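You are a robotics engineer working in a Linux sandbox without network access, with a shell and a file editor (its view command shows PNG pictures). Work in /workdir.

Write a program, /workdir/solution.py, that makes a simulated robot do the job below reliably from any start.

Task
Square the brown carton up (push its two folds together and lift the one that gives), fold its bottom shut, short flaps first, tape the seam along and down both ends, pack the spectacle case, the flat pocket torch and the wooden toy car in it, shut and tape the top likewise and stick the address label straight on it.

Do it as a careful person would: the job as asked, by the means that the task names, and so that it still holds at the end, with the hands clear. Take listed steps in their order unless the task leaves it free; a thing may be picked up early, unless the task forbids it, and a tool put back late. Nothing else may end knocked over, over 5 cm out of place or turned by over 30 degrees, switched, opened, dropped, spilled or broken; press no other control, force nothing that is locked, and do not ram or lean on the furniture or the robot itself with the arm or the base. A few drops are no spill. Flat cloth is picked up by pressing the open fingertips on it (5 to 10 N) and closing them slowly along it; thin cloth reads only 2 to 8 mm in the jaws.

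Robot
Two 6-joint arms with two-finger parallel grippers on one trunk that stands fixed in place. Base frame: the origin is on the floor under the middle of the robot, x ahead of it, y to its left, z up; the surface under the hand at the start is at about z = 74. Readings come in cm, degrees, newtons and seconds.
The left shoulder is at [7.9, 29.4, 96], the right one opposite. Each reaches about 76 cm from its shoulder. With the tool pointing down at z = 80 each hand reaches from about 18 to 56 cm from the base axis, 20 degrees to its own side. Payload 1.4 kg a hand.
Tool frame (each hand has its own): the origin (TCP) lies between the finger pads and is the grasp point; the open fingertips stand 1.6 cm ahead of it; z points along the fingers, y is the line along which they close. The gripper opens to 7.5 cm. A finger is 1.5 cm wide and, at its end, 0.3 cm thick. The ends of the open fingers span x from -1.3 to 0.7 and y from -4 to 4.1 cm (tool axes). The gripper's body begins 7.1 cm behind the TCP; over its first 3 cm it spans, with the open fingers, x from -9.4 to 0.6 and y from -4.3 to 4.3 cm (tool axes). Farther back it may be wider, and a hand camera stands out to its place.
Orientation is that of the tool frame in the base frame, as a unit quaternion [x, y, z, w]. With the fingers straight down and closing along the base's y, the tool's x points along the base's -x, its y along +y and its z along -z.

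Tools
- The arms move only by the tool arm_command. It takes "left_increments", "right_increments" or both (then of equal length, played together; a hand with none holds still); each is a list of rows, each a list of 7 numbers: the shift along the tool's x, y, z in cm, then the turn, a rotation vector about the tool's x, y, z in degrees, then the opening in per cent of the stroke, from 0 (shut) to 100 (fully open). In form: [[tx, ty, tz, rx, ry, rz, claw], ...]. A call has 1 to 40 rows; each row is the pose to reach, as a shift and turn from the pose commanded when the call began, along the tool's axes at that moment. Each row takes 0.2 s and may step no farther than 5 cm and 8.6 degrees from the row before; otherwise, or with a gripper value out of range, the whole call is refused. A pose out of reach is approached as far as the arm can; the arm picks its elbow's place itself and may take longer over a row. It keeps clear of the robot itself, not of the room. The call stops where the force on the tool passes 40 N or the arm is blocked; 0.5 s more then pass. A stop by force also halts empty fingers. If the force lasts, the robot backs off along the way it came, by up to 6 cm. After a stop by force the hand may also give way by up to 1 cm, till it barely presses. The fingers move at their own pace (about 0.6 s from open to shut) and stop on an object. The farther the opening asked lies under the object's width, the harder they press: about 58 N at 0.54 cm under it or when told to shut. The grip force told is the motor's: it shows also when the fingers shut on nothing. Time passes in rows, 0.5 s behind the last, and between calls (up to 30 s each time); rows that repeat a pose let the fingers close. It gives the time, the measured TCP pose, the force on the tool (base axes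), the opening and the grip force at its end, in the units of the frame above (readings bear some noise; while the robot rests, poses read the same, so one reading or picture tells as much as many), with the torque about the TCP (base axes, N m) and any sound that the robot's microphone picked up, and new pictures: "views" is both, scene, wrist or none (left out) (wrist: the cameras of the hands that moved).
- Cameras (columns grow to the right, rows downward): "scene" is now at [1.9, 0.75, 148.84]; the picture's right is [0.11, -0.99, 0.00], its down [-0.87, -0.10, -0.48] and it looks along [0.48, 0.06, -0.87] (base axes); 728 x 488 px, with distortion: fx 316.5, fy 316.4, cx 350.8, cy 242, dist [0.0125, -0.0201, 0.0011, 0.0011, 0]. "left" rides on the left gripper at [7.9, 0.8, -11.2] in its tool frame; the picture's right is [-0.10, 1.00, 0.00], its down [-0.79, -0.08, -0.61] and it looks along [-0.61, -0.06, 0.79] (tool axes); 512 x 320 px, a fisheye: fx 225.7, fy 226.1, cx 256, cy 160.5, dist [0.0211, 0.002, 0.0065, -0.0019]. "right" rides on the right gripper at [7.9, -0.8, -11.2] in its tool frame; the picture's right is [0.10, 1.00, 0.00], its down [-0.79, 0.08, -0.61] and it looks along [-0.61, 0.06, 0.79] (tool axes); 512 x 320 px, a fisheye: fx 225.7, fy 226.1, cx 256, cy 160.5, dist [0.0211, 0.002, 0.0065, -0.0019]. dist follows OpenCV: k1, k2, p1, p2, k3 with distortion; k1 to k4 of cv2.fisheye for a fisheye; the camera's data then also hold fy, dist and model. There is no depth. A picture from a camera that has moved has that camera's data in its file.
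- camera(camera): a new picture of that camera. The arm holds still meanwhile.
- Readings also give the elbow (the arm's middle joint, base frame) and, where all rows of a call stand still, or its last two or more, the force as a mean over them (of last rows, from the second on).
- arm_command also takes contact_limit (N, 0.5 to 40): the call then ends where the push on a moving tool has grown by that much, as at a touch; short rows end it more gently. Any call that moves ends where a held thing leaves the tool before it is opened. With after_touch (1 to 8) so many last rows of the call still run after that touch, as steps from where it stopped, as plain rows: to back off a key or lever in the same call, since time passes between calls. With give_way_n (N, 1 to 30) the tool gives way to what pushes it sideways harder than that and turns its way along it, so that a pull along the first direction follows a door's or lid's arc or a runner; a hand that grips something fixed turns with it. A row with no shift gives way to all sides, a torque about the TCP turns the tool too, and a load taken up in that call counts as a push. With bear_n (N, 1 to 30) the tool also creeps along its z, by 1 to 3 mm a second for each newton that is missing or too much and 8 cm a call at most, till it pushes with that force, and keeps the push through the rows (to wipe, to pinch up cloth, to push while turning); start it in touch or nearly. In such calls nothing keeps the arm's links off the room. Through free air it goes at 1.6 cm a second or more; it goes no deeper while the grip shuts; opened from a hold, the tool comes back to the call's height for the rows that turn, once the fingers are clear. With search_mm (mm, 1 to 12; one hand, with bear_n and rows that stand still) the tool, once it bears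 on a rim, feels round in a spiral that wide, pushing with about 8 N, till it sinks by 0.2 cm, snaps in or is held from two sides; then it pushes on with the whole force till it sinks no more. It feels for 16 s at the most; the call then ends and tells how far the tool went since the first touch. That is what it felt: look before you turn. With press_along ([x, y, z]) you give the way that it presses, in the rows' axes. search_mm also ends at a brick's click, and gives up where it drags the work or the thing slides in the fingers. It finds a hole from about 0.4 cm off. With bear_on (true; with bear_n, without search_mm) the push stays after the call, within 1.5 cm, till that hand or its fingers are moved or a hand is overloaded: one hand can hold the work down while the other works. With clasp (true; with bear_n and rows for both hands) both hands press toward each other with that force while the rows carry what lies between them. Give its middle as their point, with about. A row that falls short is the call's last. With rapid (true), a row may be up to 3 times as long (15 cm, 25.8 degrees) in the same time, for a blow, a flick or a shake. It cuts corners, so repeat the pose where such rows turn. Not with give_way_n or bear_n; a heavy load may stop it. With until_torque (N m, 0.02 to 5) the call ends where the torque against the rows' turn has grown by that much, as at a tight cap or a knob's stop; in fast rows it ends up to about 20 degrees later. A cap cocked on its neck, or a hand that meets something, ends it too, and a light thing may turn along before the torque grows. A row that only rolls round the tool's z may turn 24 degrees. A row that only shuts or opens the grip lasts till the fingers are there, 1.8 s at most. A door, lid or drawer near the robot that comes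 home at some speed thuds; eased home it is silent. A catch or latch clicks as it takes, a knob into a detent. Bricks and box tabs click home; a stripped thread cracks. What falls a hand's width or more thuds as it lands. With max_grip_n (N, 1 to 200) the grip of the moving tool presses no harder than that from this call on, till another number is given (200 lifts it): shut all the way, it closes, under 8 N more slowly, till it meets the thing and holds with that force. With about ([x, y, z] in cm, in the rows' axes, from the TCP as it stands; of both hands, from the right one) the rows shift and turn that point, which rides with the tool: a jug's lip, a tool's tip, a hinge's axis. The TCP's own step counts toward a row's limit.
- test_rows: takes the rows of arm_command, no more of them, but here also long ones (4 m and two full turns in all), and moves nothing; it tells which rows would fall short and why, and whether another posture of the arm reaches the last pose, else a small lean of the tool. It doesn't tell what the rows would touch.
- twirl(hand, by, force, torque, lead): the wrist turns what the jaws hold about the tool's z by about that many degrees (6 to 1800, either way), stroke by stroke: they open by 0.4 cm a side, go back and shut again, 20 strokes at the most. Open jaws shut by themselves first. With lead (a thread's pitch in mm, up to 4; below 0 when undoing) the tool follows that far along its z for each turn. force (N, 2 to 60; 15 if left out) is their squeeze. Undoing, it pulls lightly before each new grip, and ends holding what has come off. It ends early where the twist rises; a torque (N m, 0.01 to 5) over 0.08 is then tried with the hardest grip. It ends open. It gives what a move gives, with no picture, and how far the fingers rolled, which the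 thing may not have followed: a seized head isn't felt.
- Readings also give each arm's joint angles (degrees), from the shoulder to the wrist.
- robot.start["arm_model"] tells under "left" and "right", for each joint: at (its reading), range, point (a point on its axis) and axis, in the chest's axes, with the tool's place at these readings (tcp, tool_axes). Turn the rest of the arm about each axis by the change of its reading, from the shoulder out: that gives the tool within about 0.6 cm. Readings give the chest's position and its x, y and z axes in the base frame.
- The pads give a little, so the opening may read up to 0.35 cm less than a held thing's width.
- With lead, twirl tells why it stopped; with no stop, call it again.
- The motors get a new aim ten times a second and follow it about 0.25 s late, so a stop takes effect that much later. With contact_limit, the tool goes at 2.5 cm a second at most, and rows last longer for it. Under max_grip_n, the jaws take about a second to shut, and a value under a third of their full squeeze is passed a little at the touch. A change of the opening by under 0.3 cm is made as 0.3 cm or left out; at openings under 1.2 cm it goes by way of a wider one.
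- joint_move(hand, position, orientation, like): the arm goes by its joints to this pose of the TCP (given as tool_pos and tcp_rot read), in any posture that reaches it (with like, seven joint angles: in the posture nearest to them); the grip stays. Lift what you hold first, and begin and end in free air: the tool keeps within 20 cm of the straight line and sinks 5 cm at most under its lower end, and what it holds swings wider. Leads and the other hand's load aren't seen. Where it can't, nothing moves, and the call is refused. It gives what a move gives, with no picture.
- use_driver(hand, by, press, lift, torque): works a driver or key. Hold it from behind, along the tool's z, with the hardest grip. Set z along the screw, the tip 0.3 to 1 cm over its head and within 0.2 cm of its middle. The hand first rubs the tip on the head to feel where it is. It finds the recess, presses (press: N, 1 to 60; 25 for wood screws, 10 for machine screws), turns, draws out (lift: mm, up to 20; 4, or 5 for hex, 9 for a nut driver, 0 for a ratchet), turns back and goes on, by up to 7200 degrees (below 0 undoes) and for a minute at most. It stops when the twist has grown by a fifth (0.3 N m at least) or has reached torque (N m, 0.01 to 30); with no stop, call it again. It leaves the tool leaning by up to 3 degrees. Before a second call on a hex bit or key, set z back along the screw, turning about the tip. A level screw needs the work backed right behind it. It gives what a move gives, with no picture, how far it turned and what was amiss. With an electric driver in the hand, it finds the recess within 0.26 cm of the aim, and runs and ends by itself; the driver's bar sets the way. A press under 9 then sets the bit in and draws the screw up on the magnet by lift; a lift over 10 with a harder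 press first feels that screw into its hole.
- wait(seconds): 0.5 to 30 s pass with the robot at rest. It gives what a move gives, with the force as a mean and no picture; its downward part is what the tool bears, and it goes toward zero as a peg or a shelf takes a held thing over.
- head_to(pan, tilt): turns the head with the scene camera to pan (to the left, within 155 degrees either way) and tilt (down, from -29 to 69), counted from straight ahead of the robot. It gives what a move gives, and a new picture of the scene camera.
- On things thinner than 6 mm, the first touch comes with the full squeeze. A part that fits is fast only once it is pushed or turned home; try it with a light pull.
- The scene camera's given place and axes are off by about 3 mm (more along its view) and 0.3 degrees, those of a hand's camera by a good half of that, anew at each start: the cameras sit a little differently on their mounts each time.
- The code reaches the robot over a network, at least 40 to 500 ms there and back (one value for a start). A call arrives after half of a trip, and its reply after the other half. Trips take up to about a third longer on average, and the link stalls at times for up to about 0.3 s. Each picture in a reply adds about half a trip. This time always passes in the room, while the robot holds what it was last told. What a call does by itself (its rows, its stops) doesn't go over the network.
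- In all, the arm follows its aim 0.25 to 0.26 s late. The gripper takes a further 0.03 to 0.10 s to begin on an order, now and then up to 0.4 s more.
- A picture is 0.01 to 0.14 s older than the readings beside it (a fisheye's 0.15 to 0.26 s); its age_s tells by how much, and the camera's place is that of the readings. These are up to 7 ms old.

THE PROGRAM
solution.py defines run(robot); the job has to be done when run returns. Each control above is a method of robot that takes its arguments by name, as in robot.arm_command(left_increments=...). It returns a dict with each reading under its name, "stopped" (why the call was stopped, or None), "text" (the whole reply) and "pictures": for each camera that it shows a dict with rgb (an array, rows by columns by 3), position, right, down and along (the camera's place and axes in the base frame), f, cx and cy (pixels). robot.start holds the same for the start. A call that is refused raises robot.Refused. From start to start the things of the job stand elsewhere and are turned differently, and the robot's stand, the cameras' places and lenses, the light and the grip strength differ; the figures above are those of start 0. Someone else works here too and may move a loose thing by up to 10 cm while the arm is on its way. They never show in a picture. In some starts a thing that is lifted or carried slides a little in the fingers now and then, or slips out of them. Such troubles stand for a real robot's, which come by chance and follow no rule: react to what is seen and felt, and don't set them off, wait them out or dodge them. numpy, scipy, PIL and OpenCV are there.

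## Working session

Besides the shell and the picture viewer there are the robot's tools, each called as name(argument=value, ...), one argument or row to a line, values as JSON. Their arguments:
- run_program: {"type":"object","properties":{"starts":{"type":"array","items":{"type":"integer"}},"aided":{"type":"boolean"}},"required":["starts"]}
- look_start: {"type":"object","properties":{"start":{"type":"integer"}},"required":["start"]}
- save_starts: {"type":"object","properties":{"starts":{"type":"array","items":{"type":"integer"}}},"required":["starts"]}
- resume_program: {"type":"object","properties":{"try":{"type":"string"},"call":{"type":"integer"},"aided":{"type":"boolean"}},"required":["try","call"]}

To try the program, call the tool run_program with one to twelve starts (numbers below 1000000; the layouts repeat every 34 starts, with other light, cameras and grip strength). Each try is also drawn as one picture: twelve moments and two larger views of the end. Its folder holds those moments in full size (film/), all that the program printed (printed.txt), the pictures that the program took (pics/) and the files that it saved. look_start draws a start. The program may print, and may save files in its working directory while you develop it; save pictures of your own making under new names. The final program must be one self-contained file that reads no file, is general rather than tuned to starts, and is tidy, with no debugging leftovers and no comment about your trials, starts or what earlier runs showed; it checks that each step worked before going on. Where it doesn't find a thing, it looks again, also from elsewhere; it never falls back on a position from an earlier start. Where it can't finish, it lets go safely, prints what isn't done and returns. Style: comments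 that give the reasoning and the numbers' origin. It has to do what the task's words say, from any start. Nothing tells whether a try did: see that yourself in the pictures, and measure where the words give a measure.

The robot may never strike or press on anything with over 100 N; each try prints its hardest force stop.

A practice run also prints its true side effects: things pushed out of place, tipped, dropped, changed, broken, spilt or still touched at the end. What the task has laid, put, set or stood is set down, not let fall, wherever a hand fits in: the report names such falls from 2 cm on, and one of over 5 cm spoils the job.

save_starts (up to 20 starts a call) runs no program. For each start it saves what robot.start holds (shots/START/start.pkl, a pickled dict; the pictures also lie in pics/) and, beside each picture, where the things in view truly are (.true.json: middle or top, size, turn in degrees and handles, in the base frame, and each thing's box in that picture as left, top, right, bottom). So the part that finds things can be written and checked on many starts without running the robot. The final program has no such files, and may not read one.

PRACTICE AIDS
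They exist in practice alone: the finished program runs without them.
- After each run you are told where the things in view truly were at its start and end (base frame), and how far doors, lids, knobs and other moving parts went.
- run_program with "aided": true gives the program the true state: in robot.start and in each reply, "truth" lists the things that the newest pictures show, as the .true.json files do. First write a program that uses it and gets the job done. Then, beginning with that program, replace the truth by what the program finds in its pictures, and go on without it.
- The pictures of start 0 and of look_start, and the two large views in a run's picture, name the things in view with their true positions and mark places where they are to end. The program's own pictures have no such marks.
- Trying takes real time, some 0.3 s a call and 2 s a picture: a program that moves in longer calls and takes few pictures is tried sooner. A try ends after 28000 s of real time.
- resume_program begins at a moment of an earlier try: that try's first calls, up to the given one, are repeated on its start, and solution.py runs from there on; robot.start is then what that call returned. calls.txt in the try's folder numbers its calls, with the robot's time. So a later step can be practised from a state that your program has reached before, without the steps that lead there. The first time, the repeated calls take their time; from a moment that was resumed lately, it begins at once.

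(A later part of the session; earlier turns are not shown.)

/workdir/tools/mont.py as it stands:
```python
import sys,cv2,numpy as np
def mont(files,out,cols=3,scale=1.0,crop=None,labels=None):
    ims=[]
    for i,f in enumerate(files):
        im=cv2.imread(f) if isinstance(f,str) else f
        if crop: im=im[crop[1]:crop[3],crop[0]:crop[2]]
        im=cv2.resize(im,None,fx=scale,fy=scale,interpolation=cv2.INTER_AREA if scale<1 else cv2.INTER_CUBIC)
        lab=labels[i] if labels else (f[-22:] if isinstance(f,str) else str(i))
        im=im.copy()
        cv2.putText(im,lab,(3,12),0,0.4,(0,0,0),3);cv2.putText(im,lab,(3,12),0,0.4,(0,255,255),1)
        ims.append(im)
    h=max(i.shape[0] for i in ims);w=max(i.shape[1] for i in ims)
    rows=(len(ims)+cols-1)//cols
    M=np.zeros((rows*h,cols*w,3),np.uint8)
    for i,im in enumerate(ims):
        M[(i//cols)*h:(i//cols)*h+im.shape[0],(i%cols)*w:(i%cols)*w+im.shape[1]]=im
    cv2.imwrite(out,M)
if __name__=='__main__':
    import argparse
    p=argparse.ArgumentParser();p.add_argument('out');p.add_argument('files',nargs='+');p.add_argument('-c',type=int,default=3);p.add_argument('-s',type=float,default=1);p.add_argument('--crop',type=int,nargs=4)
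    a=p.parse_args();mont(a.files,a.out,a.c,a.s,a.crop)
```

```bash
cd /workdir && cat src/steps3.py
```

```text
# ---------------------------------------------------------------- forming the carton
# Angle of the short walls and the squeeze (N) at it, which falls as the walls get a lever. Past 100 degrees a wall
# would meet the left hand.
SQUEEZE = [(2, 24), (4, 24), (7, 23), (15, 16), (22, 12), (35, 8), (50, 6), (70, 4), (90, 4), (102, 4)]
SPRUNG = 45  # about where the walls spring back to
OUTWARD = {"left": -1, "right": 1}


def on_its_side(flat, shear):
    """The flat carton with its short walls raised, on the long wall that was under."""
    right = flat[:3, 0]
    T = pose(flat[:3, 3] + (cos(shear) - 1) * WIDTH / 2 * right, frame(cross(right, Z), x=right))
    return Carton(T, shear).resting()


def at_fold(hand, flat, slope, angle=2, force=0.0, outside=0.0, height=0.7):
    """The closed finger ends against a fold, pressing toward the other one. The right fold rises with the angle.

    The hand's slope is its tilt away from the carton, its lean toward the robot, a half turn or none, and how much nearer
    to the robot than the fold's middle it is. A leaning hand rolls, so that the lowest corner of its finger ends leads.
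    """
    tilt, lean, roll, nearer = slope
    out = OUTWARD[hand] * flat[:3, 0]
    middle = flat[:3, 3] - nearer * flat[:3, 1] + height * Z
    p = middle + ((LENGTH + WIDTH) / 2 + outside) * out
    push = -force * cos(angle / 2) * out
    if hand == "right":
        p = p + WIDTH * (out * (cos(angle) - cos(2)) + Z * (sin(angle) - sin(2)))
        push = force * unit(middle - (LENGTH + WIDTH) / 2 * out - p)
    else:
        p = p + np.clip(angle - 50, 0, 40) / 80 * Z
        tilt += max(0, angle - 100 + 0.75 * (90 - 2 * tilt)) * 0.4
    R = frame(-Z * cos(tilt) - out * sin(tilt), x=-flat[:3, 1]) @ rot(Z, roll + OUTWARD[hand] * min(lean, 20))
    return loaded(hand, tip_at(p, rot(flat[:3, 0], lean) @ R), (push, p))


def folds_plan(job, stages, skip=()):
    """Slopes with which both hands can follow the carton through stages of its flat place, the angle and the force.

    If they only slide it, the hands may stand more upright, and they may be at the flaps' edges too.
    """
    def way(hand, tilt, lean, roll, nearer):
        slope = tilt, lean, roll, nearer
        if not (lean and roll) and all(solve(hand, at_fold(hand, flat, slope, *stage))[1] > 2 for flat, *stage in stages):
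            return (come_down(at_fold(hand, stages[0][0], slope, outside=2.8))
                    + [at_fold(hand, flat, slope, angle) for flat, angle, _ in stages])

    def cost(tilt, lean, roll, nearer):
        return 0.04 * abs(tilt - tilts[0]) + 0.015 * lean + 0.3 * nearer / places[-1]

    tilts, places = ((28, 20, 36), (0, 3)) if stages[-1][1] > 2 else ((15, 25, 35), (0, 5, 10))
    best = Plan(-99.0, None, None)
    for nearer in places:
        if best.score < 0.8:
            plan = job.choose_both(way, [tilts, range(0, 51, 10), (0, 180), [nearer]], opening=0, enough=2.0, cost=cost,
                                   skip=["carton", *skip])
            best = max(best, plan, key=lambda entry: entry.score)
    return best


def feel_table(job, plan):
    """Brings the finger ends down beside the folds and gives the height that they read on the table."""
    flat = job.places["carton"]
    for hand in HANDS:
        job.opening[hand] = 0
        job.travel(hand, shifted(plan.way[hand][0], Z))
    sight = job.look()
    if not job.review(sight) or not job.find("carton", sight) or differ(job.places["carton"], flat, 1.2, 4):
        raise Missed("something has moved")
    job.put("carton", flat)
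    job.glide(**{h: [job.ahead(h, shifted(plan.way[h][1], 1.1 * Z))] for h in HANDS}, step=1)
    return {h: tip[2] - TABLE for h, tip in job.feel(HANDS, -Z).items()}


class Squeeze:
    """Both hands on the folds of the flat carton.

    Pushed at its outer corners the carton is at dead centre, and only a push at the creases between the two layers opens
    it. These lie 0.35 and 0.9 cm over the table. So the hands' height is put right again and again as the wrists bend.
    """

    def __init__(self, job, plan, heights):
        self.job, self.slopes, self.flat, self.angle = job, plan.choice, job.places["carton"], 2
        felt = feel_table(job, plan)
        # A leaning hand that drags on the table digs in, so the hands keep above it till they have met the folds.
        job.glide(**{h: [shifted(job.aim[h], Z)] for h in HANDS})
        self.height = {h: felt[h] + max(above, 0.45) for h, above in zip(HANDS, heights)}
        self.outside, self.lift = dict.fromkeys(HANDS, 2.2), dict.fromkeys(HANDS, 0.3)
        self.level(0)
        self.level(0)
        # The command for a push lies higher than the fold, so the hands must touch before they push.
        for outside in np.arange(0.4, -2.5, -0.45):
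            self.outside = dict.fromkeys(HANDS, outside)
            self.follow([(2, 0)], step=0.7)
            if self.slack() < -1.1:
                self.outside = {h: outside + self.behind(h) for h in HANDS}
                self.height = {h: felt[h] + above for h, above in zip(HANDS, heights)}
                return
        raise Stopped("the fingers do not meet the folds")

    def unloaded(self, hand):
        return apply(at_fold(hand, self.flat, self.slopes[hand], self.angle, 0, self.outside[hand], self.height[hand]), TIP)

    def behind(self, hand):
        return OUTWARD[hand] * self.flat[:3, 0] @ (self.job.tip(hand) - self.unloaded(hand))

    def slack(self):
        """How much nearer to each other the finger ends are than they should be."""
        return -sum(map(self.behind, HANDS))

    def follow(self, stages, **options):
        # Each newton bends the hand down by 0.013 cm more than it reads.
        self.job.glide(**{h: [at_fold(h, self.flat, self.slopes[h], angle, force, self.outside[h],
                                      self.height[h] + self.lift[h] + 0.013 * force) for angle, force in stages]
                          for h in HANDS}, **options)
        self.angle = stages[-1][0]

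    def level(self, force):
        self.follow([(self.angle, force)], step=0.7)
        for h in HANDS:
            self.lift[h] += np.clip(self.unloaded(h)[2] + 0.013 * force - self.job.tip(h)[2], -0.4, 0.4)

    def hold(self, force):
        self.level(force)
        if self.slack() > 1 + force / 12:
            raise Stopped("a finger has slid over its fold")

    def carry(self, goal, force, up):
        """Takes the carton to another place, so far above the table."""
        self.height = {h: z + up for h, z in self.height.items()}
        for self.flat in [self.flat] * (up > 0) + slide_way(self.flat, goal):
            self.job.put("carton", self.flat)
            self.hold(force)
        self.height = {h: z - up for h, z in self.height.items()}


def leave_folds(job, flat):
    job.glide(**{h: [shifted(job.aim[h], out * OUTWARD[h] * flat[:3, 0] + up * (Z - 0.3 * X)) for out, up in ((3, 1.5), (3, 7))]
                 for h in HANDS})


def slide_way(flat, goal, count=0):
    return [blend(flat, goal, t) for t in np.linspace(0, 1, count or 1 + steps(flat, goal, 2.5, 5))]


def sliding(flat, goal):
    return [(place, 2, 5) for place in slide_way(flat, goal, 4)]


def opening(flat, goal):
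    return ([(flat, *SQUEEZE[0])] + [(place, *SQUEEZE[3]) for place in slide_way(flat, goal, 3)]
            + [(goal, *stage) for stage in SQUEEZE[6::3]] + [(goal, 80, 4), (goal, SPRUNG, 0)])


def slide_carton(job, goal):
    """Slides the flat carton between the finger ends, which just clear the table."""
    plan = feasible(folds_plan(job, sliding(job.places["carton"], goal)), "slide the carton", -2.5)
    squeeze = Squeeze(job, plan, (0.35, 0.6))
    squeeze.carry(goal, 3.5, 0)
    squeeze.level(0)


def open_carton(job, goal, height, harder):
    """Squeezes the two folds together and lifts the right one on its arc. Once the folds have opened a little they are
    grooves that hold the finger ends, and the carton can be carried by them to where it is wanted next."""
    flat = job.places["carton"]
    squeeze = Squeeze(job, feasible(folds_plan(job, opening(flat, goal)), "reach the carton's folds", -2.5), (0.15, height))
    stages = [(angle, min(31, force * harder)) for angle, force in SQUEEZE]
    for share in (0.3, 0.55, 0.8, 1):
        squeeze.hold(share * stages[0][1])
    squeeze.follow(stages[:4], step=1)
    if differ(flat, goal, 1, 3):
        squeeze.carry(goal, stages[3][1], 1.0)
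    squeeze.follow(stages[3:7], step=1)
    # At 50 degrees, a carton that has come up flat keeps the hands 3.7 cm farther apart.
    if squeeze.slack() < -1.5:
        return squeeze.follow([(35, 6), (20, 6), (7, 6), (2, 5), (2, 0)], step=1)
    squeeze.follow(SQUEEZE[7:], step=1)
    job.call("wait", seconds=8)
    squeeze.follow([(90, 3), (70, 2), (55, 1), (SPRUNG, 0)], step=1.5)


def choose_places(job):
    """Where to leave the opened carton for standing it up, and whether to slide it there before opening it.

    The nearer it has to lie to the robot, the more it must be turned to the left hand, which takes it by a flap.
    The loose things are taken to be away, and the room that all this takes is reserved.
    """
    flat, fixed = job.places["carton"], job.others("carton", *LOOSE)
    places = [lying(x, y, yaw) for x, y, yaw in itertools.product(range(35, 51, 3), range(-34, -5, 4), range(-130, -69, 10))
              if yaw < -100 + 4 * (x - 39)]
    places = [T for T in places if room(filled(KINDS["carton"].blocks(T)), fixed) > 1.5]
    best_for_the_hand = lying(48, -20, -85), lying(41, -30, -120)
    places.sort(key=lambda T: min((0.6 * vec(*gap(T, flat)) + gap(T, good)) @ vec(1, 0.3) for good in best_for_the_hand))
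    best = (-99, None)
    for goal in [flat] + places:
        cartons = carton_way(job, on_its_side(goal, SPRUNG), LOOSE)
        stand = stand_plan(job, cartons, LOOSE)
        for slide in (False, True)[:1 + (goal is not flat)]:
            score, ways = stand.score + 0.5, [("left", stand.way)]
            for stages in [opening(goal, goal), sliding(flat, goal)] if slide else [opening(flat, goal)]:
                if score > best[0]:
                    plan = folds_plan(job, stages, LOOSE)
                    score, ways = min(score, plan.score + 1 - 0.6 * slide), ways + list((plan.way or {}).items())
            if score > best[0]:
                best = (score, goal, slide, cartons, ways)
            if best[0] > 0.8:
                break
        if best[0] > 0.8:
            break
    if best[1] is None:
        raise Failed("found no place to open the carton")
    _, goal, slide, cartons, ways = best
    swept = [KINDS["carton"].blocks(T) for T in slide_way(flat, goal)] + [carton.blocks() for carton in cartons]
    job.reserve(np.vstack([*map(filled, swept), *(b for hand, way in ways for b in job.shapes(hand, way, 0))]))
    return goal, slide


def square_up(job):
    """From try to try, the right hand meets its fold at another height and the squeeze gets harder."""
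    tries = [(0.9, 1), (1.1, 1.15), (0.75, 1.3), (1.0, 1.3), (1.25, 1.3), (0.6, 1.3), (0.9, 1.3)]
    planned_for = None
    for _ in range(16):
        if planned_for is None or differ(job.places["carton"], planned_for, 1, 3):
            planned_for, (goal, slide) = job.places["carton"], choose_places(job)
        if make_room(job):
            continue
        try:
            if slide:
                slide_carton(job, goal)
            elif tries:
                open_carton(job, goal, *tries.pop(0))
            else:
                break
        except Missed:
            job.search("carton", *LOOSE)
            continue
        except Stopped:
            pass
        flat = job.places["carton"]
        leave_folds(job, flat)
        if job.see_carton(on_its_side(flat, 25), shear=23) and job.carton.shear > 18:
            return job.reserve()
        job.put("carton", flat)
        job.search("carton")
    raise Failed("the carton did not open")


def see_again(job, shear=0):
    if not job.see_carton(job.carton, shear):
        raise Failed("lost sight of the carton")
    return job.carton


def still_there(job, shear=0):
    before = job.carton
    return not differ(see_again(job, shear).T, before.T, 1.5, 5)


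def again_if_missed(step):
    """Repeats a step if the carton turns out to be elsewhere before the hand has done anything to it."""
    def repeated(job, *args):
        for _ in range(4):
            try:
                return step(job, *args)
            except Missed:
                pass
        return step(job, *args)
    return repeated


def arrive(job, hand, opening, T, shear=0):
    job.opening[hand] = opening
    job.travel(hand, T)
    if not still_there(job, shear):
        raise Missed("the carton does not stay in place")


def grasp_flap(job, hand, opening, way, shear=0):
    arrive(job, hand, opening, way[0], shear)
    job.move(hand, *[job.ahead(hand, T) for T in way[1:]], step=1.5)
    job.jaws(hand, 0)
    if not CARD / 3 < job.width(hand) < 1:
        job.missed.append(way[-1])
        job.jaws(hand, opening)
        job.move(hand, *way[-2::-1])
        see_again(job, shear)
        raise Missed("cannot get hold of a flap")
    job.missed.clear()


def pinch(along, slant, flip, reach=5.8):
    """The hand on a flap, in the flap's frame. With a slant of 90 it comes along the crease."""
    return pose([along, 0, reach], frame(vec(sin(slant), 0, -cos(slant)), y=flip * Y))


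def at_bench(job, carton, shear):
    """The carton on the bench. However it is sheared, its far wall is in the same place."""
    carton = carton.but(T=job.bench, shear=shear)
    return carton.moved((job.bench[:3, 1] - carton.across) * WIDTH / 2).resting()


def carton_way(job, start, skip=()):
    """Poses of the carton from lying to standing on the bench, on the way that keeps farthest from other things."""
    goal = at_bench(job, start, start.shear)
    yaw = wrap(bearing(goal.seam) - bearing(start.seam))
    upright = pose(start.middle, goal.moved(yaw=-yaw).T[:3, :3])

    def way(lift, late_shift, late_turn):
        found = []
        for t in np.linspace(0, 1, 9):
            carton = start.but(T=blend(start.T, upright, min(1, 1.15 * t)))
            carton = carton.moved((goal.middle - start.middle) * t ** late_shift, yaw * t ** late_turn)
            found.append(carton.resting(lift * min(1, 5 * t, 4 * (1 - t))))
        return found

    best = (-99, None)
    for choice in itertools.product((3, 5.5), (0.6, 1, 2), (0.6, 1, 2)):
        cartons = way(*choice)
        free = room(np.vstack([filled(c.blocks()) for c in cartons[1:-1]]), job.others("carton", *skip) + TRUNK)
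        best = max(best, (free, cartons), key=lambda entry: entry[0])
        if free > 1.5:
            break
    return best[1]


def stand_plan(job, cartons, skip=()):
    """The flap bends outward as far as the hand must point down to take it, and keeps a third of that bend.

    The lower finger keeps a centimetre more from the short flap beside it: rising under that, it would shear the tube flat.
    """
    start = cartons[0]

    def way(bend, along, slant, reach):
        grip = pinch(along, slant, -1, reach)
        held = [c.hinge(1, -bend * max(0.35, 1 - i / 3)) @ grip for i, c in enumerate(cartons)]
        level = pose((start.hinge(1, 0) @ grip)[:3, 3], held[0][:3, :3])
        return [shifted(level, (10.8 - reach) * start.axis), level, held[0]] + held

    beside = [Block(start.hinge(2) @ pose(FLAP / 2 * Z), (WIDTH, CARD + 2, FLAP + 2))]
    work = [start.blocks() + beside] * 2 + [start.blocks(held=1) + beside] * 2 + [c.blocks(held=1) for c in cartons[1:]]
    return job.choose("left", way, [range(5, 36, 10), range(1, 8), range(-75, -29, 5), (6.2, 7)], work=work,
                      opening=[OPEN, OPEN, 4] + [1] * len(cartons), skip=["carton", *skip], enough=2.0,
                      cost=lambda bend, along, slant, reach: 0.02 * bend + 0.08 * max(0, bend - 25) + 0.03 * along + reach - 6.2)


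@again_if_missed
def stand_up(job):
    """Takes the lying carton by its upper long flap and stands it on the bench. The left hand keeps hold."""
    cartons = carton_way(job, job.carton)
    plan = feasible(stand_plan(job, cartons), "stand the carton up", -3)
    grasp_flap(job, "left", OPEN, plan.way[:3], 6 * (job.carton.lower is not None))
    job.move("left", *plan.way[4:], step=1.5, turn=4, hold=1)
    # If the pinch is nearer to the flap's edge than meant, the hand now bears on the carton.
    job.move("left", shifted(job.aim["left"], max(0, (job.at("left") - job.aim["left"])[2, 3]) * Z))
    job.put_carton(cartons[-1].folded(1, -0.35 * plan.choice[0]))


def off_flap(job, hand, k):
    """Opens a pinch and leaves over the flap's edge."""
    job.jaws(hand, 3.5)
    job.move(hand, shifted(job.aim[hand], 5.5 * job.carton.hinge(k)[:3, 2]))


SPREAD = -38  # a long flap that is bent out so far springs back to about -17 degrees


@again_if_missed
def take_near_flap(job, cartons=(), mates=None):
    """The right hand takes the near long flap from above, with a grip that it can keep through these poses of the
    carton. It keeps to the right half, since the left hand will work at the other end."""
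    cartons = [job.carton] * 2 + [job.carton.folded(3, SPREAD), *cartons]

    def way(*choice):
        held = [c.hinge(3) @ pinch(*choice) for c in cartons]
        return [shifted(held[0], 5 * Z)] + held[1:]

    plan = feasible(job.choose("right", way, [(4, 6, 8), range(-75, 46, 15), (1, -1)], skip=["carton"], enough=2.0,
                               opening=[OPEN] * 2 + [2] * (len(cartons) - 2), work=[c.blocks() for c in cartons],
                               mates=mates and mates[:1] * 3 + mates,
                               cost=lambda along, slant, flip: 0.1 * (8 - along) + 0.01 * abs(slant + 15)), "take the near flap")
    grasp_flap(job, "right", OPEN, plan.way[:2])
    return pinch(*plan.choice)


def steer(job, hand):
    """Slides the held carton back to the bench: each pinch turns it by the few degrees that the hand is off."""
    seen = see_again(job)
    goal = at_bench(job, seen, seen.shear)
    job.move(hand, goal.T @ inv(seen.T) @ job.aim[hand], step=1, turn=3)
    job.put_carton(goal)


def on_end_wall(carton, hand, point, pitch, inward, roll):
    """The closed finger ends at that point of an end wall. With inward at 90 degrees they would be square to it."""
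    out = OUTWARD[hand] * X
    R = frame(cos(inward) * (cos(pitch) * Y - sin(pitch) * Z) - sin(inward) * out, x=-out) @ rot(Z, roll)
    return carton.T @ tip_at(point + out * (LENGTH / 2 + 0.9), R)


def squeezing(hand, T, force, carton):
    return loaded(hand, T, (-force * OUTWARD[hand] * carton.seam, apply(T, TIP)))


def choose_clasp(job, way, work, skip=()):
    return job.choose_both(way, [range(0, 91, 15), (25, 30, 35, 45, 60, 75), (0, 90, -90, 180)], opening=0, enough=2.5, work=work,
                           cost=lambda pitch, inward, roll: 0.01 * (75 - inward), skip=["carton", *skip])


def slide_to(job, place, shift, turn):
    """Slides the standing carton between two finger ends, unless it is within so many centimetres and degrees of the place."""
    for _ in range(3):
        carton, goal = job.carton, job.carton.but(T=place).resting()
        if not differ(carton.T, goal.T, shift, turn):
            return

        def way(hand, *slope):
            T, there = [on_end_wall(c, hand, 0 * Z, *slope) for c in (carton, goal)]
            there = tip_at(apply(there, TIP), T[:3, :3])
            return [shifted(T, 3 * OUTWARD[hand] * carton.seam), T, there, shifted(there, 3 * OUTWARD[hand] * goal.seam + 2 * Z)]

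        plan = choose_clasp(job, way, [carton.blocks()] * 2 + [goal.blocks()] * 2)
        if plan.score < -1.5:
            return
        for hand in HANDS:
            job.opening[hand] = 0
            job.travel(hand, plan.way[hand][0])
        if still_there(job):
            job.glide(**{h: [squeezing(h, plan.way[h][i], force, c) for i, force, c in
                             ((1, 0, carton), (1, 12, carton), (2, 12, goal), (2, 0, goal), (3, 0, goal))] for h in HANDS}, step=0.8)
            job.put_carton(goal)
            see_again(job)


def set_square(job):
    """Shears the tube to square by its two long flaps: as far past it as it goes first, since the creases keep only two
    thirds of a bend."""
    job.carton = job.carton.but(shear=job.carton.shear + 10)
    carton, flaps = see_again(job, 20), {"left": 1, "right": 3}
    if differ(carton.T, at_bench(job, carton, carton.shear).T, 2, 6):
        steer(job, "left")
        carton = see_again(job, 10)

    def stages(*shears):
        return [at_bench(job, carton, shear).moved(0.6 * Z - 5 * max(0, -cos(shear)) * job.bench[:3, 0]) for shear in shears]

    def follow(cartons, **options):
        job.glide(**{h: [c.hinge(k) @ grips[h] for c in cartons] for h, k in flaps.items()}, step=1, **options)

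    grips, check = {"left": inv(carton.hinge(1)) @ job.aim["left"]}, [carton] + stages(carton.shear, 90, 133)
    grips["right"] = take_near_flap(job, check, job.shapes("left", [c.hinge(1) @ grips["left"] for c in check]))
    follow(stages(*np.linspace(carton.shear, 133, 9)))
    job.call("wait", seconds=10)
    square = at_bench(job, carton, 90).folded(1, 0)
    follow(stages(*range(120, 89, -10)) + [square], hold=2)
    job.put_carton(square)
    for hand, k in flaps.items():
        off_flap(job, hand, k)
    job.park("left")
    see_again(job, 10)
```

```bash
cd /workdir && cat show; ls runs/077_start17; for s in 17; do echo "=== $s"; grep -v '^ *$' runs/077_start$s/printed.txt | grep -v 'seen \[' | cut -c1-170 | awk '/pack_good flat|pack_good wooden/{p=1} p' | head -90; done
```

```text
#!/bin/bash
# ./show RUN(prefix) [width] [lines]
for d in /workdir/runs/$1*; do echo "## $(basename $d)"; grep -v '^ *$' $d/printed.txt | cut -c1-${2:-170} | tail -${3:-40}; done
calls.txt
film
film.png
log.pkl
pics
printed.txt
solution.py
=== 17
== pack_good flat pocket torch #364 t810 cpu34
#378 t835 r [ 50.2 -24.3  77.7] e [ 0.4 -0.2  0.3] 1 F [-3.  2.  2.] w 3.36  the right forearm leant on something, up to 4 N
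#379 t836 r [ 50.5 -24.3  77.6] e [ 0.7 -0.1  0.5] 2 F [-2.  1.  3.] w 3.36  the right forearm leant on something, up to 6 N
#380 t837 r [ 50.7 -24.1  77.4] e [0.9 0.1 0.7] 2 F [-3.  1.  4.] w 3.36  the right forearm leant on something, up to 7 N
#381 t838 r [ 50.8 -24.2  77.4] e [ 0.9 -0.   0.9] 2 F [-2.  1.  7.] w 3.36  the right forearm leant on something, up to 7 N
#382 t839 r [ 50.9 -24.2  77.3] e [1.1 0.  0.8] 2 F [-6.  0.  5.] w 4.7  the right forearm leant on something, up to 10 N
#383 t844 r [ 46.4 -24.1  97.2] e [ 0.1 -0.1 -0.3] 0 F [ 2. -1.  0.] w 4.74  the right forearm leant on something, up to 8 N
== pack_good wooden toy car #384 t844 cpu34
== slide_to #389 t860 cpu36
== bend_short_flap #399 t897 cpu36
== iron_short_flap #405 t919 cpu37
== bend_short_flap #415 t946 cpu38
== iron_short_flap #421 t968 cpu38
== spread_near_flap #436 t1000 cpu40
== hold_short_flaps #440 t1011 cpu41
== finish_long_flap #460 t1055 cpu42
  plan -0.4 take a long flap (9.4, 86) l own@1=0.5
== finish_long_flap #484 t1103 cpu43
== shut_end #485 t1110 cpu44
== slide_to #490 t1129 cpu45
   dark 4 260 jut 0 117
== press_long_flaps #505 t1151 cpu46
   centre 1.3 0.92 0.0 0.18
   wall 512 4.5 0 True
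   heard 513 snap, rip
   heard 522 snap, rip
   centre -1.0 0.83 0.0 0.13
   centre -0.1 1.07 0.1 0.17
   heard 545 rip, snap
== draw_tape #547 t1234 cpu47
== slide_to #556 t1259 cpu48
   dark 2 280 jut 0 123
== press_long_flaps #569 t1282 cpu49
   centre 2.1 0.92 -3.0 0.00
   heard 575 snap, rip
   wall 576 4.5 0 True
   centre -0.2 1.00 -3.0 0.00
   centre 0.0 1.12 -3.0 0.00
   heard 606 snap
== draw_tape #608 t1362 cpu50
== slide_to #617 t1388 cpu51
   dark 4 260 jut 0 110
== press_long_flaps #630 t1411 cpu51
   centre 1.9 1.00 -3.0 0.00
   heard 637 snap, rip
   wall 637 4.5 0 True
   centre -0.2 0.92 2.1 0.01
   centre 0.0 1.08 -3.0 0.00
   heard 667 snap
== draw_tape #669 t1492 cpu53
FAILED Failed('the tape does not cover the seam') ['tape_seam:2215']
```

```bash
cd /workdir && cat tools/tape.py tools/lg.py tools/tr.py tools/pic.py tools/st.py
```

```text
# ./py tools/tape.py RUN i j : roller (read, true) in the seam frame; true is relative to the true carton
import sys
exec(open('/workdir/tools/st.py').read())
from scipy.optimize import least_squares
run=sys.argv[1]; a,b=int(sys.argv[2]),int(sys.argv[3]); L=pickle.load(open(f'/workdir/runs/{run}/log.pkl','rb')); job=load(run,a); seam=Seam(job.carton)
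B=np.column_stack([seam.way,cross(Z,seam.way),Z]); MID=vec(-14.15,5,0); HANDLE=vec(-8.85,-1.8,0)
for l in L:
    g={x['name']:x for x in l.get('truth') or []}.get('blue tape gun')
    if g and abs(g.get('tilt',0))<2 and g['centre'][2]<78 and 'handles' in g: HANDLE=rot(Z,-g['yaw'])@(vec(*g['handles'][0])-vec(*g['centre'])); break
def true_gun(g,G):
    def f(r):
        R=Rot.from_rotvec(r).as_matrix()@G[:3,:3]
        return [*((R@HANDLE-(vec(*g['handles'][0])-vec(*g['centre'])))/0.05),(acos(R[2,2])-g.get('tilt',0))/0.4,wrap(bearing(R[:,0])-g['yaw'])/0.4*min(1,3*np.hypot(*R[:2,0])),*(r/0.2)]
    R=Rot.from_rotvec(least_squares(f,np.zeros(3)).x).as_matrix()@G[:3,:3]
    return pose(vec(*g['centre'])-R@MID,R)
for i in range(a,b+1):
    l=L[i]
    if 'right_tool_pos' not in l: continue
    job.now=l; G=job.at('right')@inv(TAPING_GRIP); t={x['name']:x for x in l.get('truth') or []}; g=t.get('blue tape gun'); c=t.get('brown carton')
    s=f"{i} {'LR'['right_cmd' in l]} roller {(G[:3,3]-seam.top)@B} lean {90-acos(G[:3,0]@seam.way):.0f} F {(job.force('right')@B).round()}"
    if g and c and 'handles' in g:
        T=true_gun(g,G); box=(vec(*c['centre'])-job.carton.side(3)[0])@B; dy=wrap(c['yaw']-bearing(job.carton.seam),180); p=(T[:3,3]-seam.top)@B-box*[1,1,0]; p[1]-=p[0]*sin(dy)
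        s+=f" TRUE {p} lean {90-acos(T[:3,0]@seam.way):.0f} yaw {90-acos(T[:3,2]@seam.way):.0f} tip {90-acos(T[2,2]):.0f} box {box[:2]} {dy:.0f}"
    print(s,f"L {job.tip('left')[2]-seam.top[2]:.1f} {job.force('left')[2]:.0f}",l['text'].partition('heard:')[2].split('\n')[0])
# ./py tools/lg.py RUN [i j]: tips, tool z, commands and forces of a run's log
import sys,pickle,glob,numpy as np
exec(open('/workdir/src/geo.py').read()); TIP=vec(-0.3,0,1.6); np.set_printoptions(precision=1,suppress=True,linewidth=200)
L=pickle.load(open((glob.glob(f'/workdir/runs/{sys.argv[1]}*')[0] if '_start' not in sys.argv[1] else f'/workdir/runs/{sys.argv[1]}')+'/log.pkl','rb'))
a,b=(int(sys.argv[2]),int(sys.argv[3])) if len(sys.argv)>3 else (0,len(L))
for i in range(a,min(b+1,len(L))):
    r=L[i]
    for h in HANDS:
        if h+'_cmd' in r:
            T=pose(r[h+'_tool_pos'],Rot.from_quat(r[h+'_tcp_rot']).as_matrix()); C=r[h+'_cmd']; z=T[:3,2]
            print(i,f"t{r['t']:.0f}",h[0],'tip',apply(T,TIP),'lag',apply(T,TIP)-apply(C,TIP),'az %.0f p %.0f'%(bearing(z),90-acos(-z[2])),'y',T[:3,1],'F',np.round(r[h+'_ft_force']),'w',r[h+'_grip_width'],r.get('tag',''))
# ./py tools/tr.py RUN [i j]: carton truth at each scene picture
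import sys,pickle,glob
L=pickle.load(open((glob.glob(f'/workdir/runs/{sys.argv[1]}*')[0] if '_start' not in sys.argv[1] else f'/workdir/runs/{sys.argv[1]}')+'/log.pkl','rb'))
a,b=(int(sys.argv[2]),int(sys.argv[3])) if len(sys.argv)>3 else (0,len(L))
for i in range(a,min(b+1,len(L))):
    t={x['name'].replace('brown carton ',''):x for x in L[i].get('truth') or []}
    c=t.get('brown carton'); g=lambda k:round(t[k]['now']) if k in t else '-'
    if len(sys.argv)>4:
        for n in sys.argv[4:]:
            for k,x in t.items():
                if n in k: print(i,k,x.get('centre'),x.get('yaw'),x.get('tilt'))
    elif c and 'left_cmd' not in L[i] and 'right_cmd' not in L[i]: print(i,c.get('centre'),c.get('yaw'),c.get('tilt'),'walls',*[g(k+' wall') for k in('left','back','right')],'bot',*[g(k+' bottom flap') for k in('left','right','front','back')],'top',*[g(k+' top flap') for k in('left','right','front','back')],L[i].get('tag',''))
# ./py tools/pic.py RUN_startN i j ... [-c cols] [-s scale] [-z 1 = no crop]: pictures of these log entries -> /tmp/m.png
import sys,glob,os,cv2
sys.path.insert(0,'/workdir/tools')
from mont import mont
a=sys.argv[1:]; opt={}
for k in('-c','-s','-z'):
    if k in a: i=a.index(k); opt[k]=float(a[i+1]); del a[i:i+2]
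files=[];labs=[]
for w in a:
    if 'start' in w:
        d='/workdir/runs/'+w; run=w
        pics=sorted(glob.glob(d+'/pics/*.png'),key=lambda f:int(os.path.basename(f).split('_')[0])); pics=[p for p in pics if not os.path.basename(p).startswith('000')]
        idx=[int(l.split()[0]) for l in open(d+'/calls.txt') if l.split()[-1] in('camera','head_to')][-len(pics):]
        if os.path.exists(d+'/offset'): idx=[i-int(open(d+'/offset').read()) for i in idx]
        continue
    k=min(range(len(idx)),key=lambda k:abs(idx[k]-int(w))); im=cv2.imread(pics[k])
    if not opt.get('-z'): im=im[30:330,230:550] if 'scene' in pics[k] else im[10:310,96:416]
    files.append(im); labs.append(f'{run} #{idx[k]}')
mont(files,'/tmp/m.png',int(opt.get('-c',3)),opt.get('-s',1.6),None,labs)
# exec(open('tools/st.py').read()); job=load('063','lay_gun_down')
import pickle,glob
exec(open('/workdir/solution.py').read().split("RESUME='")[0].split("RESUME=b")[0])
def load(run,tag=None):
    d=glob.glob(f'/workdir/runs/{run}*')[0]; L=pickle.load(open(d+'/log.pkl','rb'))
    if tag is None: i=len(L)-1
    elif isinstance(tag,int): i=tag
    else: i=[j for j,l in enumerate(L) if l.get('tag')==tag][-1]
    snap=[l['job'] for l in L[:i+1] if 'job' in l][-1]
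    class R: start=[l for l in L[:i+1] if 'left_tool_pos' in l][-1]
    job=Job(R); j,k=pickle.loads(snap); vars(job).update(unplain(j)); return job
def sight_at(run,i,cam='scene'):
    import json
    d=glob.glob(f'/workdir/runs/{run}*')[0]; pics=[p for p in sorted(glob.glob(d+'/pics/*.png'),key=lambda f:int(os.path.basename(f).split('_')[0])) if not os.path.basename(p).startswith('000')]
    idx=[int(l.split()[0]) for l in open(d+'/calls.txt') if l.split()[-1] in('camera','head_to')][-len(pics):]
    p=min((abs(k-i),p) for k,p in zip(idx,pics) if cam in os.path.basename(p))[1]
    j=json.load(open(p[:-4]+'.json')); j['rgb']=cv2.imread(p)[...,::-1].copy(); c=table_colour(j['rgb'])
    return Sight(j,c if c is not None else load(run,i).colours['scene'],None if cam=='scene' else load(run,i).at(cam)[:3,3])
```

```bash
cd /workdir && ./py tools/tape.py 077_start17 505 548 | cut -c1-170; ./py tools/pic.py 077_start17 551 612 672 -s 1.8
```

```text
506 L roller [-9.8  1.7  6.9] lean 23 F [-1.  0. -3.] TRUE [-6.4 18.1  7.5] lean 31 yaw 16 tip 9 box [ -0.9 -16.6] 0 L 0.2 15 
507 R roller [-10.3   0.    3.6] lean 4 F [ 0.  0. -4.] TRUE [-6.6 17.3  3.2] lean 13 yaw 1 tip 0 box [ -0.9 -16.6] 0 L 0.2 16 
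509 R roller [-19.2  -1.3  -5.2] lean 7 F [-0.  0. -3.] TRUE [-15.   14.4  -6. ] lean 16 yaw 3 tip -3 box [ -0.9 -16.6] 0 L 0.2 15 
510 R roller [-15.8  -1.9  -5.5] lean 2 F [-7. -1. -4.] TRUE [-12.7  14.2  -6.7] lean 10 yaw 3 tip -4 box [ -0.8 -16.6] 0 L 0.2 16 
511 R roller [-16.   -1.3  -5.5] lean 8 F [-2. -0. -5.] TRUE [-12.8  14.7  -6.4] lean 15 yaw 3 tip -3 box [ -0.8 -16.6] 0 L 0.2 15  rip
512 R roller [-16.1  -1.2  -3.8] lean 8 F [-4. -1. -6.] TRUE [-12.6  14.6  -4.6] lean 16 yaw 5 tip -2 box [ -0.8 -16.6] 0 L 0.2 15 
513 R roller [-16.   -1.4  -2.2] lean 8 F [-3.  0. -6.] TRUE [-12.6  14.8  -3.1] lean 16 yaw 2 tip -3 box [ -0.8 -16.6] 0 L 0.2 15  snap, rip
514 R roller [-16.1  -1.4  -1.7] lean 8 F [-3. -0. -6.] TRUE [-12.8  14.5  -2.6] lean 16 yaw 5 tip -2 box [ -0.8 -16.6] 0 L 0.2 15 
515 R roller [-16.1  -1.4  -1.4] lean 8 F [-2.  0. -6.] TRUE [-12.8  14.5  -2.3] lean 16 yaw 5 tip -2 box [ -0.8 -16.6] 0 L 0.2 15 
516 R roller [-16.1  -1.4  -1. ] lean 8 F [-4. -0. -6.] TRUE [-12.7  14.6  -1.8] lean 16 yaw 5 tip -2 box [ -0.8 -16.6] 0 L 0.2 15 
517 R roller [-16.1  -1.4  -0.6] lean 8 F [-3.  0. -6.] TRUE [-12.8  14.5  -1.5] lean 16 yaw 5 tip -2 box [ -0.8 -16.6] 0 L 0.2 15 
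518 R roller [-16.1  -1.3  -0.2] lean 8 F [-3. -0. -6.] TRUE [-12.8  14.5  -1.1] lean 16 yaw 5 tip -2 box [ -0.8 -16.6] 0 L 0.2 15 
519 R roller [-16.1  -1.4   0.2] lean 8 F [-3. -0. -5.] TRUE [-12.7  14.6  -0.6] lean 16 yaw 5 tip -2 box [ -0.8 -16.6] 0 L 0.2 15 
520 R roller [-15.3  -1.5   1.1] lean 9 F [-3. -0. -3.] TRUE [-11.9  14.7   0.4] lean 17 yaw 2 tip -3 box [ -0.8 -16.6] 0 L 0.2 16 
521 R roller [-13.4  -1.    1.6] lean 13 F [-1. -0. -5.] TRUE [-9.9 15.   1.1] lean 21 yaw 3 tip -2 box [ -0.8 -16.6] 0 L 0.2 16 
522 R roller [-12.7  -0.8   1.3] lean 11 F [-3. -0.  4.] TRUE [-8.7 15.4  1. ] lean 20 yaw 2 tip -2 box [ -0.8 -16.6] 0 L 0.2 16  snap, rip
523 R roller [-11.4  -1.2   1.6] lean 8 F [-3.  0.  6.] TRUE [-7.3 15.   1.1] lean 17 yaw 1 tip -3 box [ -0.8 -16.6] 0 L 0.2 14 
525 R roller [-4.8 -1.6  2.7] lean -4 F [-3. -1.  5.] TRUE [-1.6 14.9  0.9] lean 3 yaw -0 tip -5 box [ -0.8 -16.6] 0 L 0.2 14  rip, rip, rip, rip
526 R roller [ 0.4 -1.   3.3] lean -11 F [-1.  1.  1.] TRUE [ 3.2 15.9  1. ] lean -3 yaw 1 tip -3 box [ -0.8 -16.6] 0 L 0.2 15  rip
527 L roller [ 0.5 -1.   3.3] lean -11 F [-1.  0.  2.] TRUE [ 3.2 15.9  1. ] lean -3 yaw 1 tip -3 box [ -0.8 -16.6] 0 L 5.2 -0 
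528 L roller [ 0.5 -1.   3.3] lean -11 F [-1. -1.  2.] TRUE [ 3.2 15.9  1. ] lean -3 yaw 1 tip -3 box [ -0.8 -16.6] 0 L 3.9 -0 
529 L roller [ 0.5 -1.   3.3] lean -11 F [1. 0. 2.] TRUE [ 3.2 15.7  1. ] lean -4 yaw 3 tip -3 box [ -0.8 -16.6] 0 L 0.1 24 
530 L roller [ 0.5 -1.   3.3] lean -11 F [-0.  0.  3.] TRUE [ 3.2 15.7  1. ] lean -4 yaw 3 tip -3 box [ -0.8 -16.6] 0 L 0.1 23 
531 L roller [ 0.5 -1.   3.3] lean -11 F [-1. -1.  1.] TRUE [ 3.2 15.7  1. ] lean -4 yaw 3 tip -3 box [ -0.8 -16.6] 0 L 0.1 22 
533 R roller [ 2.6 -0.9  3.9] lean -24 F [-0. -2.  1.] TRUE [ 4.2 15.8  0.9] lean -18 yaw 1 tip -3 box [ -0.8 -16.6] 0 L 0.1 22  rip
534 R roller [ 4.5 -0.3  4. ] lean -38 F [-2. -1.  2.] TRUE [ 5.1 16.2  0.8] lean -33 yaw -1 tip -2 box [ -0.8 -16.6] 0 L 0.1 22 
535 R roller [6.  0.3 3.8] lean -52 F [-1.  1.  1.] TRUE [ 5.8 16.3  0.7] lean -48 yaw -2 tip -1 box [ -0.8 -16.6] 0 L 0.1 22  rip
536 R roller [7.8 0.2 3.7] lean -52 F [-2.  2. -0.] TRUE [ 7.4 16.3  0.8] lean -49 yaw -2 tip -1 box [ -0.8 -16.6] 0 L 0.1 21 
537 R roller [8.7 0.1 3.6] lean -52 F [-4.  1. -0.] TRUE [ 8.1 16.1  0.9] lean -50 yaw -2 tip -1 box [ -0.8 -16.6] 0 L 0.1 20  rip
538 R roller [9.6 0.  3.6] lean -52 F [-2.  0.  1.] TRUE [ 9.2 16.   0.9] lean -49 yaw -2 tip -1 box [ -0.9 -16.6] 0 L 0.1 22 
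539 R roller [10.3  0.   3.5] lean -52 F [-2.  0. -0.] TRUE [ 9.9 15.9  0.9] lean -49 yaw -2 tip -1 box [ -0.9 -16.6] 0 L 0.1 22  rip
540 R roller [11.3 -0.1  3.5] lean -52 F [-2.  1.  0.] TRUE [10.8 15.8  0.9] lean -49 yaw -3 tip -1 box [ -0.9 -16.6] 0 L 0.1 21 
541 R roller [13.7 -0.2  2. ] lean -48 F [-2.  1. -4.] TRUE [13.3 15.6 -0.7] lean -45 yaw -2 tip -2 box [ -0.9 -16.6] 0 L 0.2 21 
542 R roller [12.2 -0.5  1.1] lean -50 F [ 6. -1. -4.] TRUE [12.6 14.8 -1.7] lean -46 yaw -3 tip -3 box [ -1.1 -16.7] 1 L 0.2 21  rip
543 R roller [12.3 -0.   1.7] lean -51 F [ 2. -0. -5.] TRUE [12.6 15.2 -1.1] lean -48 yaw -3 tip -2 box [ -1.1 -16.7] 1 L 0.2 21 
544 R roller [12.3 -0.1 -2.5] lean -52 F [ 4.  1. -3.] TRUE [12.6 15.2 -5.2] lean -48 yaw -3 tip -2 box [ -1.1 -16.7] 1 L 0.2 20  rip
545 R roller [12.  -0.2 -2.3] lean -44 F [ 5. -1. -5.] TRUE [12.7 15.5 -5.3] lean -41 yaw -2 tip -2 box [ -1.2 -16.6] 1 L 0.2 20  rip, snap
546 R roller [18.3 -0.2  6.1] lean -22 F [-1.  1. -6.] TRUE [19.2 15.8  2.2] lean -18 yaw 0 tip -3 box [ -1.2 -16.6] 1 L 0.2 21 
547 L roller [18.3 -0.2  6.1] lean -22 F [ 1.  0. -5.] TRUE [19.  15.9  2.3] lean -18 yaw 0 tip -3 box [ -1.1 -16.7] 1 L 4.9 -2 
548 L roller [-39.2   6.   -1.1] lean -1 F [ 1.  0. -4.] TRUE [-40.4  21.6  -3. ] lean -7 yaw 7 tip 75 box [ -1.1 -16.7] 1 L 5.0 -2 
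```

View /tmp/m.png

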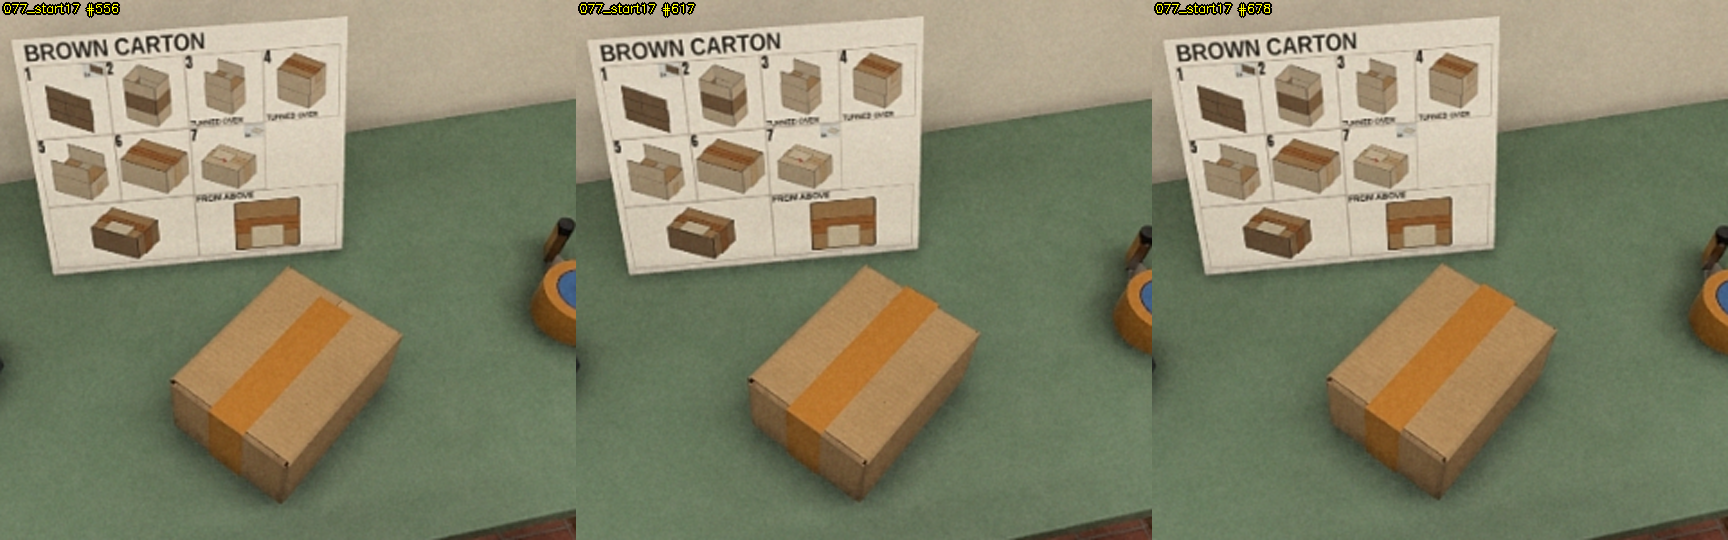

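```bash
cd /workdir && sed -i 's/box=(vec(\*c\[.centre.\])-job.carton.side(3)\[0\])@B;/box=min([(vec(*c["centre"])-job.carton.side(k)[0]-.17*job.carton.side(k)[2])@B for k in(1,3)],key=np.linalg.norm);/' tools/tape.py && ./py tools/tape.py 077_start17 570 588 | cut -c1-150;  for s in 1 20 0; do echo "=== $s"; grep -v '^ *$' runs/077_start$s/printed.txt | grep -v 'seen \[' | cut -c1-170 | grep -A12 'press_long_flaps' | grep -v -e bend_ -e iron_ -e '^--' -e forearm -e 'dark'| head -60; done
```

```text
570 L roller [-9.4  2.   5.3] lean 24 F [-3. -2. -2.] TRUE [-5.8  3.   6.2] lean 33 yaw 15 tip 12 box [-0.9 -0.4] 1 L 0.2 15 
571 R roller [-10.5   0.    3.7] lean 4 F [-2. -1. -3.] TRUE [-6.7  2.1  3.4] lean 13 yaw 1 tip 3 box [-0.9 -0.4] 1 L 0.2 14 
573 R roller [-19.   -1.9  -5.2] lean 7 F [ 2.  1. -3.] TRUE [-15.   -0.1  -5.2] lean 17 yaw 1 tip 3 box [-0.9 -0.4] 1 L 0.2 15 
574 R roller [-15.8  -2.7  -5.3] lean 3 F [-7. -1. -4.] TRUE [-12.6  -0.6  -5.9] lean 11 yaw -1 tip 1 box [-0.9 -0.4] 1 L 0.2 15  rip
575 R roller [-15.8  -2.   -5.3] lean 8 F [-1.  0. -5.] TRUE [-12.7  -0.1  -5.5] lean 16 yaw 0 tip 2 box [-0.9 -0.4] 1 L 0.2 15  snap, rip
576 R roller [-15.8  -2.1  -3.7] lean 8 F [-5. -1. -5.] TRUE [-12.6  -0.3  -3.8] lean 17 yaw 2 tip 3 box [-0.9 -0.4] 1 L 0.2 16  rip
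577 R roller [-15.8  -2.1  -2.2] lean 8 F [-4. -1. -6.] TRUE [-12.5  -0.1  -2.3] lean 17 yaw -0 tip 2 box [-0.9 -0.4] 1 L 0.2 15 
578 R roller [-15.9  -2.1  -1.8] lean 8 F [-2.  0. -6.] TRUE [-12.6  -0.1  -1.9] lean 16 yaw -1 tip 2 box [-0.9 -0.4] 1 L 0.2 16 
579 R roller [-15.9  -2.1  -1.4] lean 8 F [-3. -1. -6.] TRUE [-12.6  -0.1  -1.6] lean 16 yaw -1 tip 2 box [-0.9 -0.4] 1 L 0.2 16 
580 R roller [-15.9  -2.1  -0.9] lean 8 F [-1.  0. -5.] TRUE [-12.6  -0.3  -1. ] lean 17 yaw 2 tip 3 box [-0.9 -0.4] 1 L 0.2 15 
581 R roller [-15.8  -2.1  -0.6] lean 8 F [-2. -1. -5.] TRUE [-12.5  -0.3  -0.7] lean 17 yaw 2 tip 3 box [-0.9 -0.4] 1 L 0.2 16 
582 R roller [-15.5  -2.1   0.1] lean 9 F [-4. -0. -2.] TRUE [-12.2  -0.2   0.1] lean 17 yaw 0 tip 2 box [-0.9 -0.4] 1 L 0.2 16  rip
583 R roller [-12.6  -1.6   0.8] lean 14 F [-0. -1. -5.] TRUE [-9.2  0.3  1.3] lean 23 yaw -0 tip 3 box [-0.9 -0.4] 1 L 0.2 15 
584 R roller [-12.4  -1.6   0.5] lean 11 F [-3. -1.  2.] TRUE [-8.5  0.4  1.1] lean 21 yaw -1 tip 3 box [-0.9 -0.4] 1 L 0.2 14  rip
585 R roller [-11.6  -2.3   0.9] lean 7 F [-1.  1.  0.] TRUE [-7.8 -0.2  1. ] lean 16 yaw -1 tip 2 box [-0.9 -0.4] 1 L 0.2 15 
587 R roller [-4.9 -3.   1.9] lean -4 F [-2. -1.  5.] TRUE [-1.6 -0.6  0.9] lean 4 yaw -1 tip 1 box [-0.9 -0.4] 1 L 0.2 16  rip, rip, rip, rip
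588 R roller [ 0.5 -2.7  2.5] lean -11 F [-1.  1.  1.] TRUE [ 3.3 -0.5  0.9] lean -3 yaw 2 tip 2 box [-0.9 -0.4] 1 L 0.2 15  rip
=== 1
== press_long_flaps #215 t473 cpu21
   centre 1.0 0.69 -0.1 0.08
   wall 222 4.5 0 True
   centre -0.9 0.61 -0.1 0.08
   centre 0.6 0.80 1.2 0.09
   heard 257 snap
== draw_tape #259 t554 cpu22
== tape_seam #268 t577 cpu23
   tape 2147 1791
== lay_over #276 t603 cpu25
   tape 61 1620
== lay_over #285 t637 cpu26
== stand_up #293 t657 cpu27
== press_long_flaps #561 t1191 cpu43
   centre 0.6 0.67 0.1 0.08
   heard 568 snap, rip
   wall 568 4.5 0 True
   centre -0.4 0.76 0.1 0.08
   centre 0.5 0.86 0.2 0.08
   heard 602 snap, rip
   heard 603 snap
== draw_tape #604 t1270 cpu44
== slide_to #613 t1295 cpu45
== press_long_flaps #626 t1318 cpu46
   centre 0.7 0.64 -1.6 0.00
   heard 633 snap, rip
   wall 633 4.5 0 True
   centre -0.4 0.67 -1.6 0.00
   centre 0.3 0.78 -3.0 0.00
   heard 666 snap, rip
   heard 667 snap
== draw_tape #668 t1397 cpu47
== slide_to #677 t1422 cpu48
== press_long_flaps #690 t1445 cpu49
   centre 0.7 0.65 -1.8 0.00
   heard 697 snap, rip
   wall 697 4.5 0 True
   centre -0.4 0.63 -2.2 0.00
   centre 0.2 0.76 -3.0 0.00
   heard 729 snap, rip
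   heard 730 snap
== draw_tape #731 t1523 cpu50
FAILED Failed('the tape does not cover the seam') ['tape_seam:2215']
=== 20
== press_long_flaps #179 t433 cpu22
   centre 0.4 0.79 0.1 0.13
   wall 186 4.5 0 True
   centre -0.2 0.83 0.1 0.14
   centre 0.3 0.90 0.9 0.15
   heard 222 snap
== draw_tape #224 t517 cpu23
== tape_seam #234 t541 cpu24
   tape 2574 2405
== lay_over #242 t568 cpu27
   tape 332 2150
== lay_over #251 t602 cpu28
  plan -0.2 stand the carton up (35, 1, -60, 6.2) l own@0=1.4
== press_long_flaps #498 t1133 cpu49
  plan -1.5 hold the carton for the tape (7, 15, -90, -45) l mate@3=-0.1
   centre 1.1 0.81 0.2 0.12
   heard 505 snap, rip
   wall 505 4.5 0 True
   centre -0.6 0.80 0.3 0.14
   centre 0.6 0.94 0.3 0.13
   heard 541 snap, rip
   heard 542 snap
== draw_tape #543 t1218 cpu51
== slide_to #556 t1258 cpu52
== press_long_flaps #569 t1281 cpu53
   centre 0.8 0.79 -2.0 0.00
   heard 576 rip, snap, rip
   wall 576 4.5 0 True
   centre -0.5 0.77 -3.0 0.00
   centre 0.1 0.93 -3.0 0.00
   heard 611 snap, rip
   heard 612 snap
== draw_tape #613 t1365 cpu54
== slide_to #622 t1390 cpu55
== press_long_flaps #636 t1413 cpu56
   centre 0.7 0.73 -3.0 0.00
   heard 643 snap, rip
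   wall 643 4.5 0 True
   centre -0.5 0.73 -3.0 0.00
   centre 0.4 0.86 -2.8 0.00
   heard 678 snap
== draw_tape #680 t1497 cpu57
   heard 688 thud, thud
   carton not seen
   carton not seen
FAILED Failed('lost sight of the carton') ['tape_seam:2212', 'see_again:1630']
=== 0
== press_long_flaps #278 t554 cpu34
   centre 2.1 0.86 0.1 0.12
   wall 285 4.5 0 False
   wall 288 6 0 True
   centre -0.7 0.75 0.0 0.11
   centre 0.7 0.92 1.5 0.13
   heard 324 snap
== draw_tape #326 t640 cpu35
== slide_to #341 t681 cpu37
== press_long_flaps #355 t703 cpu38
   centre 2.4 0.86 -0.8 0.00
   wall 362 4.5 0 False
   wall 365 6 0 True
   centre -0.5 0.80 -3.0 0.00
   centre 0.6 0.95 -2.1 0.00
   heard 402 snap
  !! margin 404 left -3.6 [-30.  69. -76.  80. -66.  20.] draw_tape
== press_long_flaps #427 t838 cpu41
   centre 2.0 0.83 -3.0 0.00
   wall 434 4.5 0 True
   centre -0.5 0.80 -3.0 0.00
   centre 0.6 0.89 -2.9 0.01
   heard 469 snap, rip, snap
== draw_tape #471 t917 cpu42
== tape_seam #481 t941 cpu43
== moved tape gun #493 t961 cpu45
   tape 1820 1708
== lay_over #501 t986 cpu46
   tape 97 1637
== lay_over #510 t1019 cpu47
```

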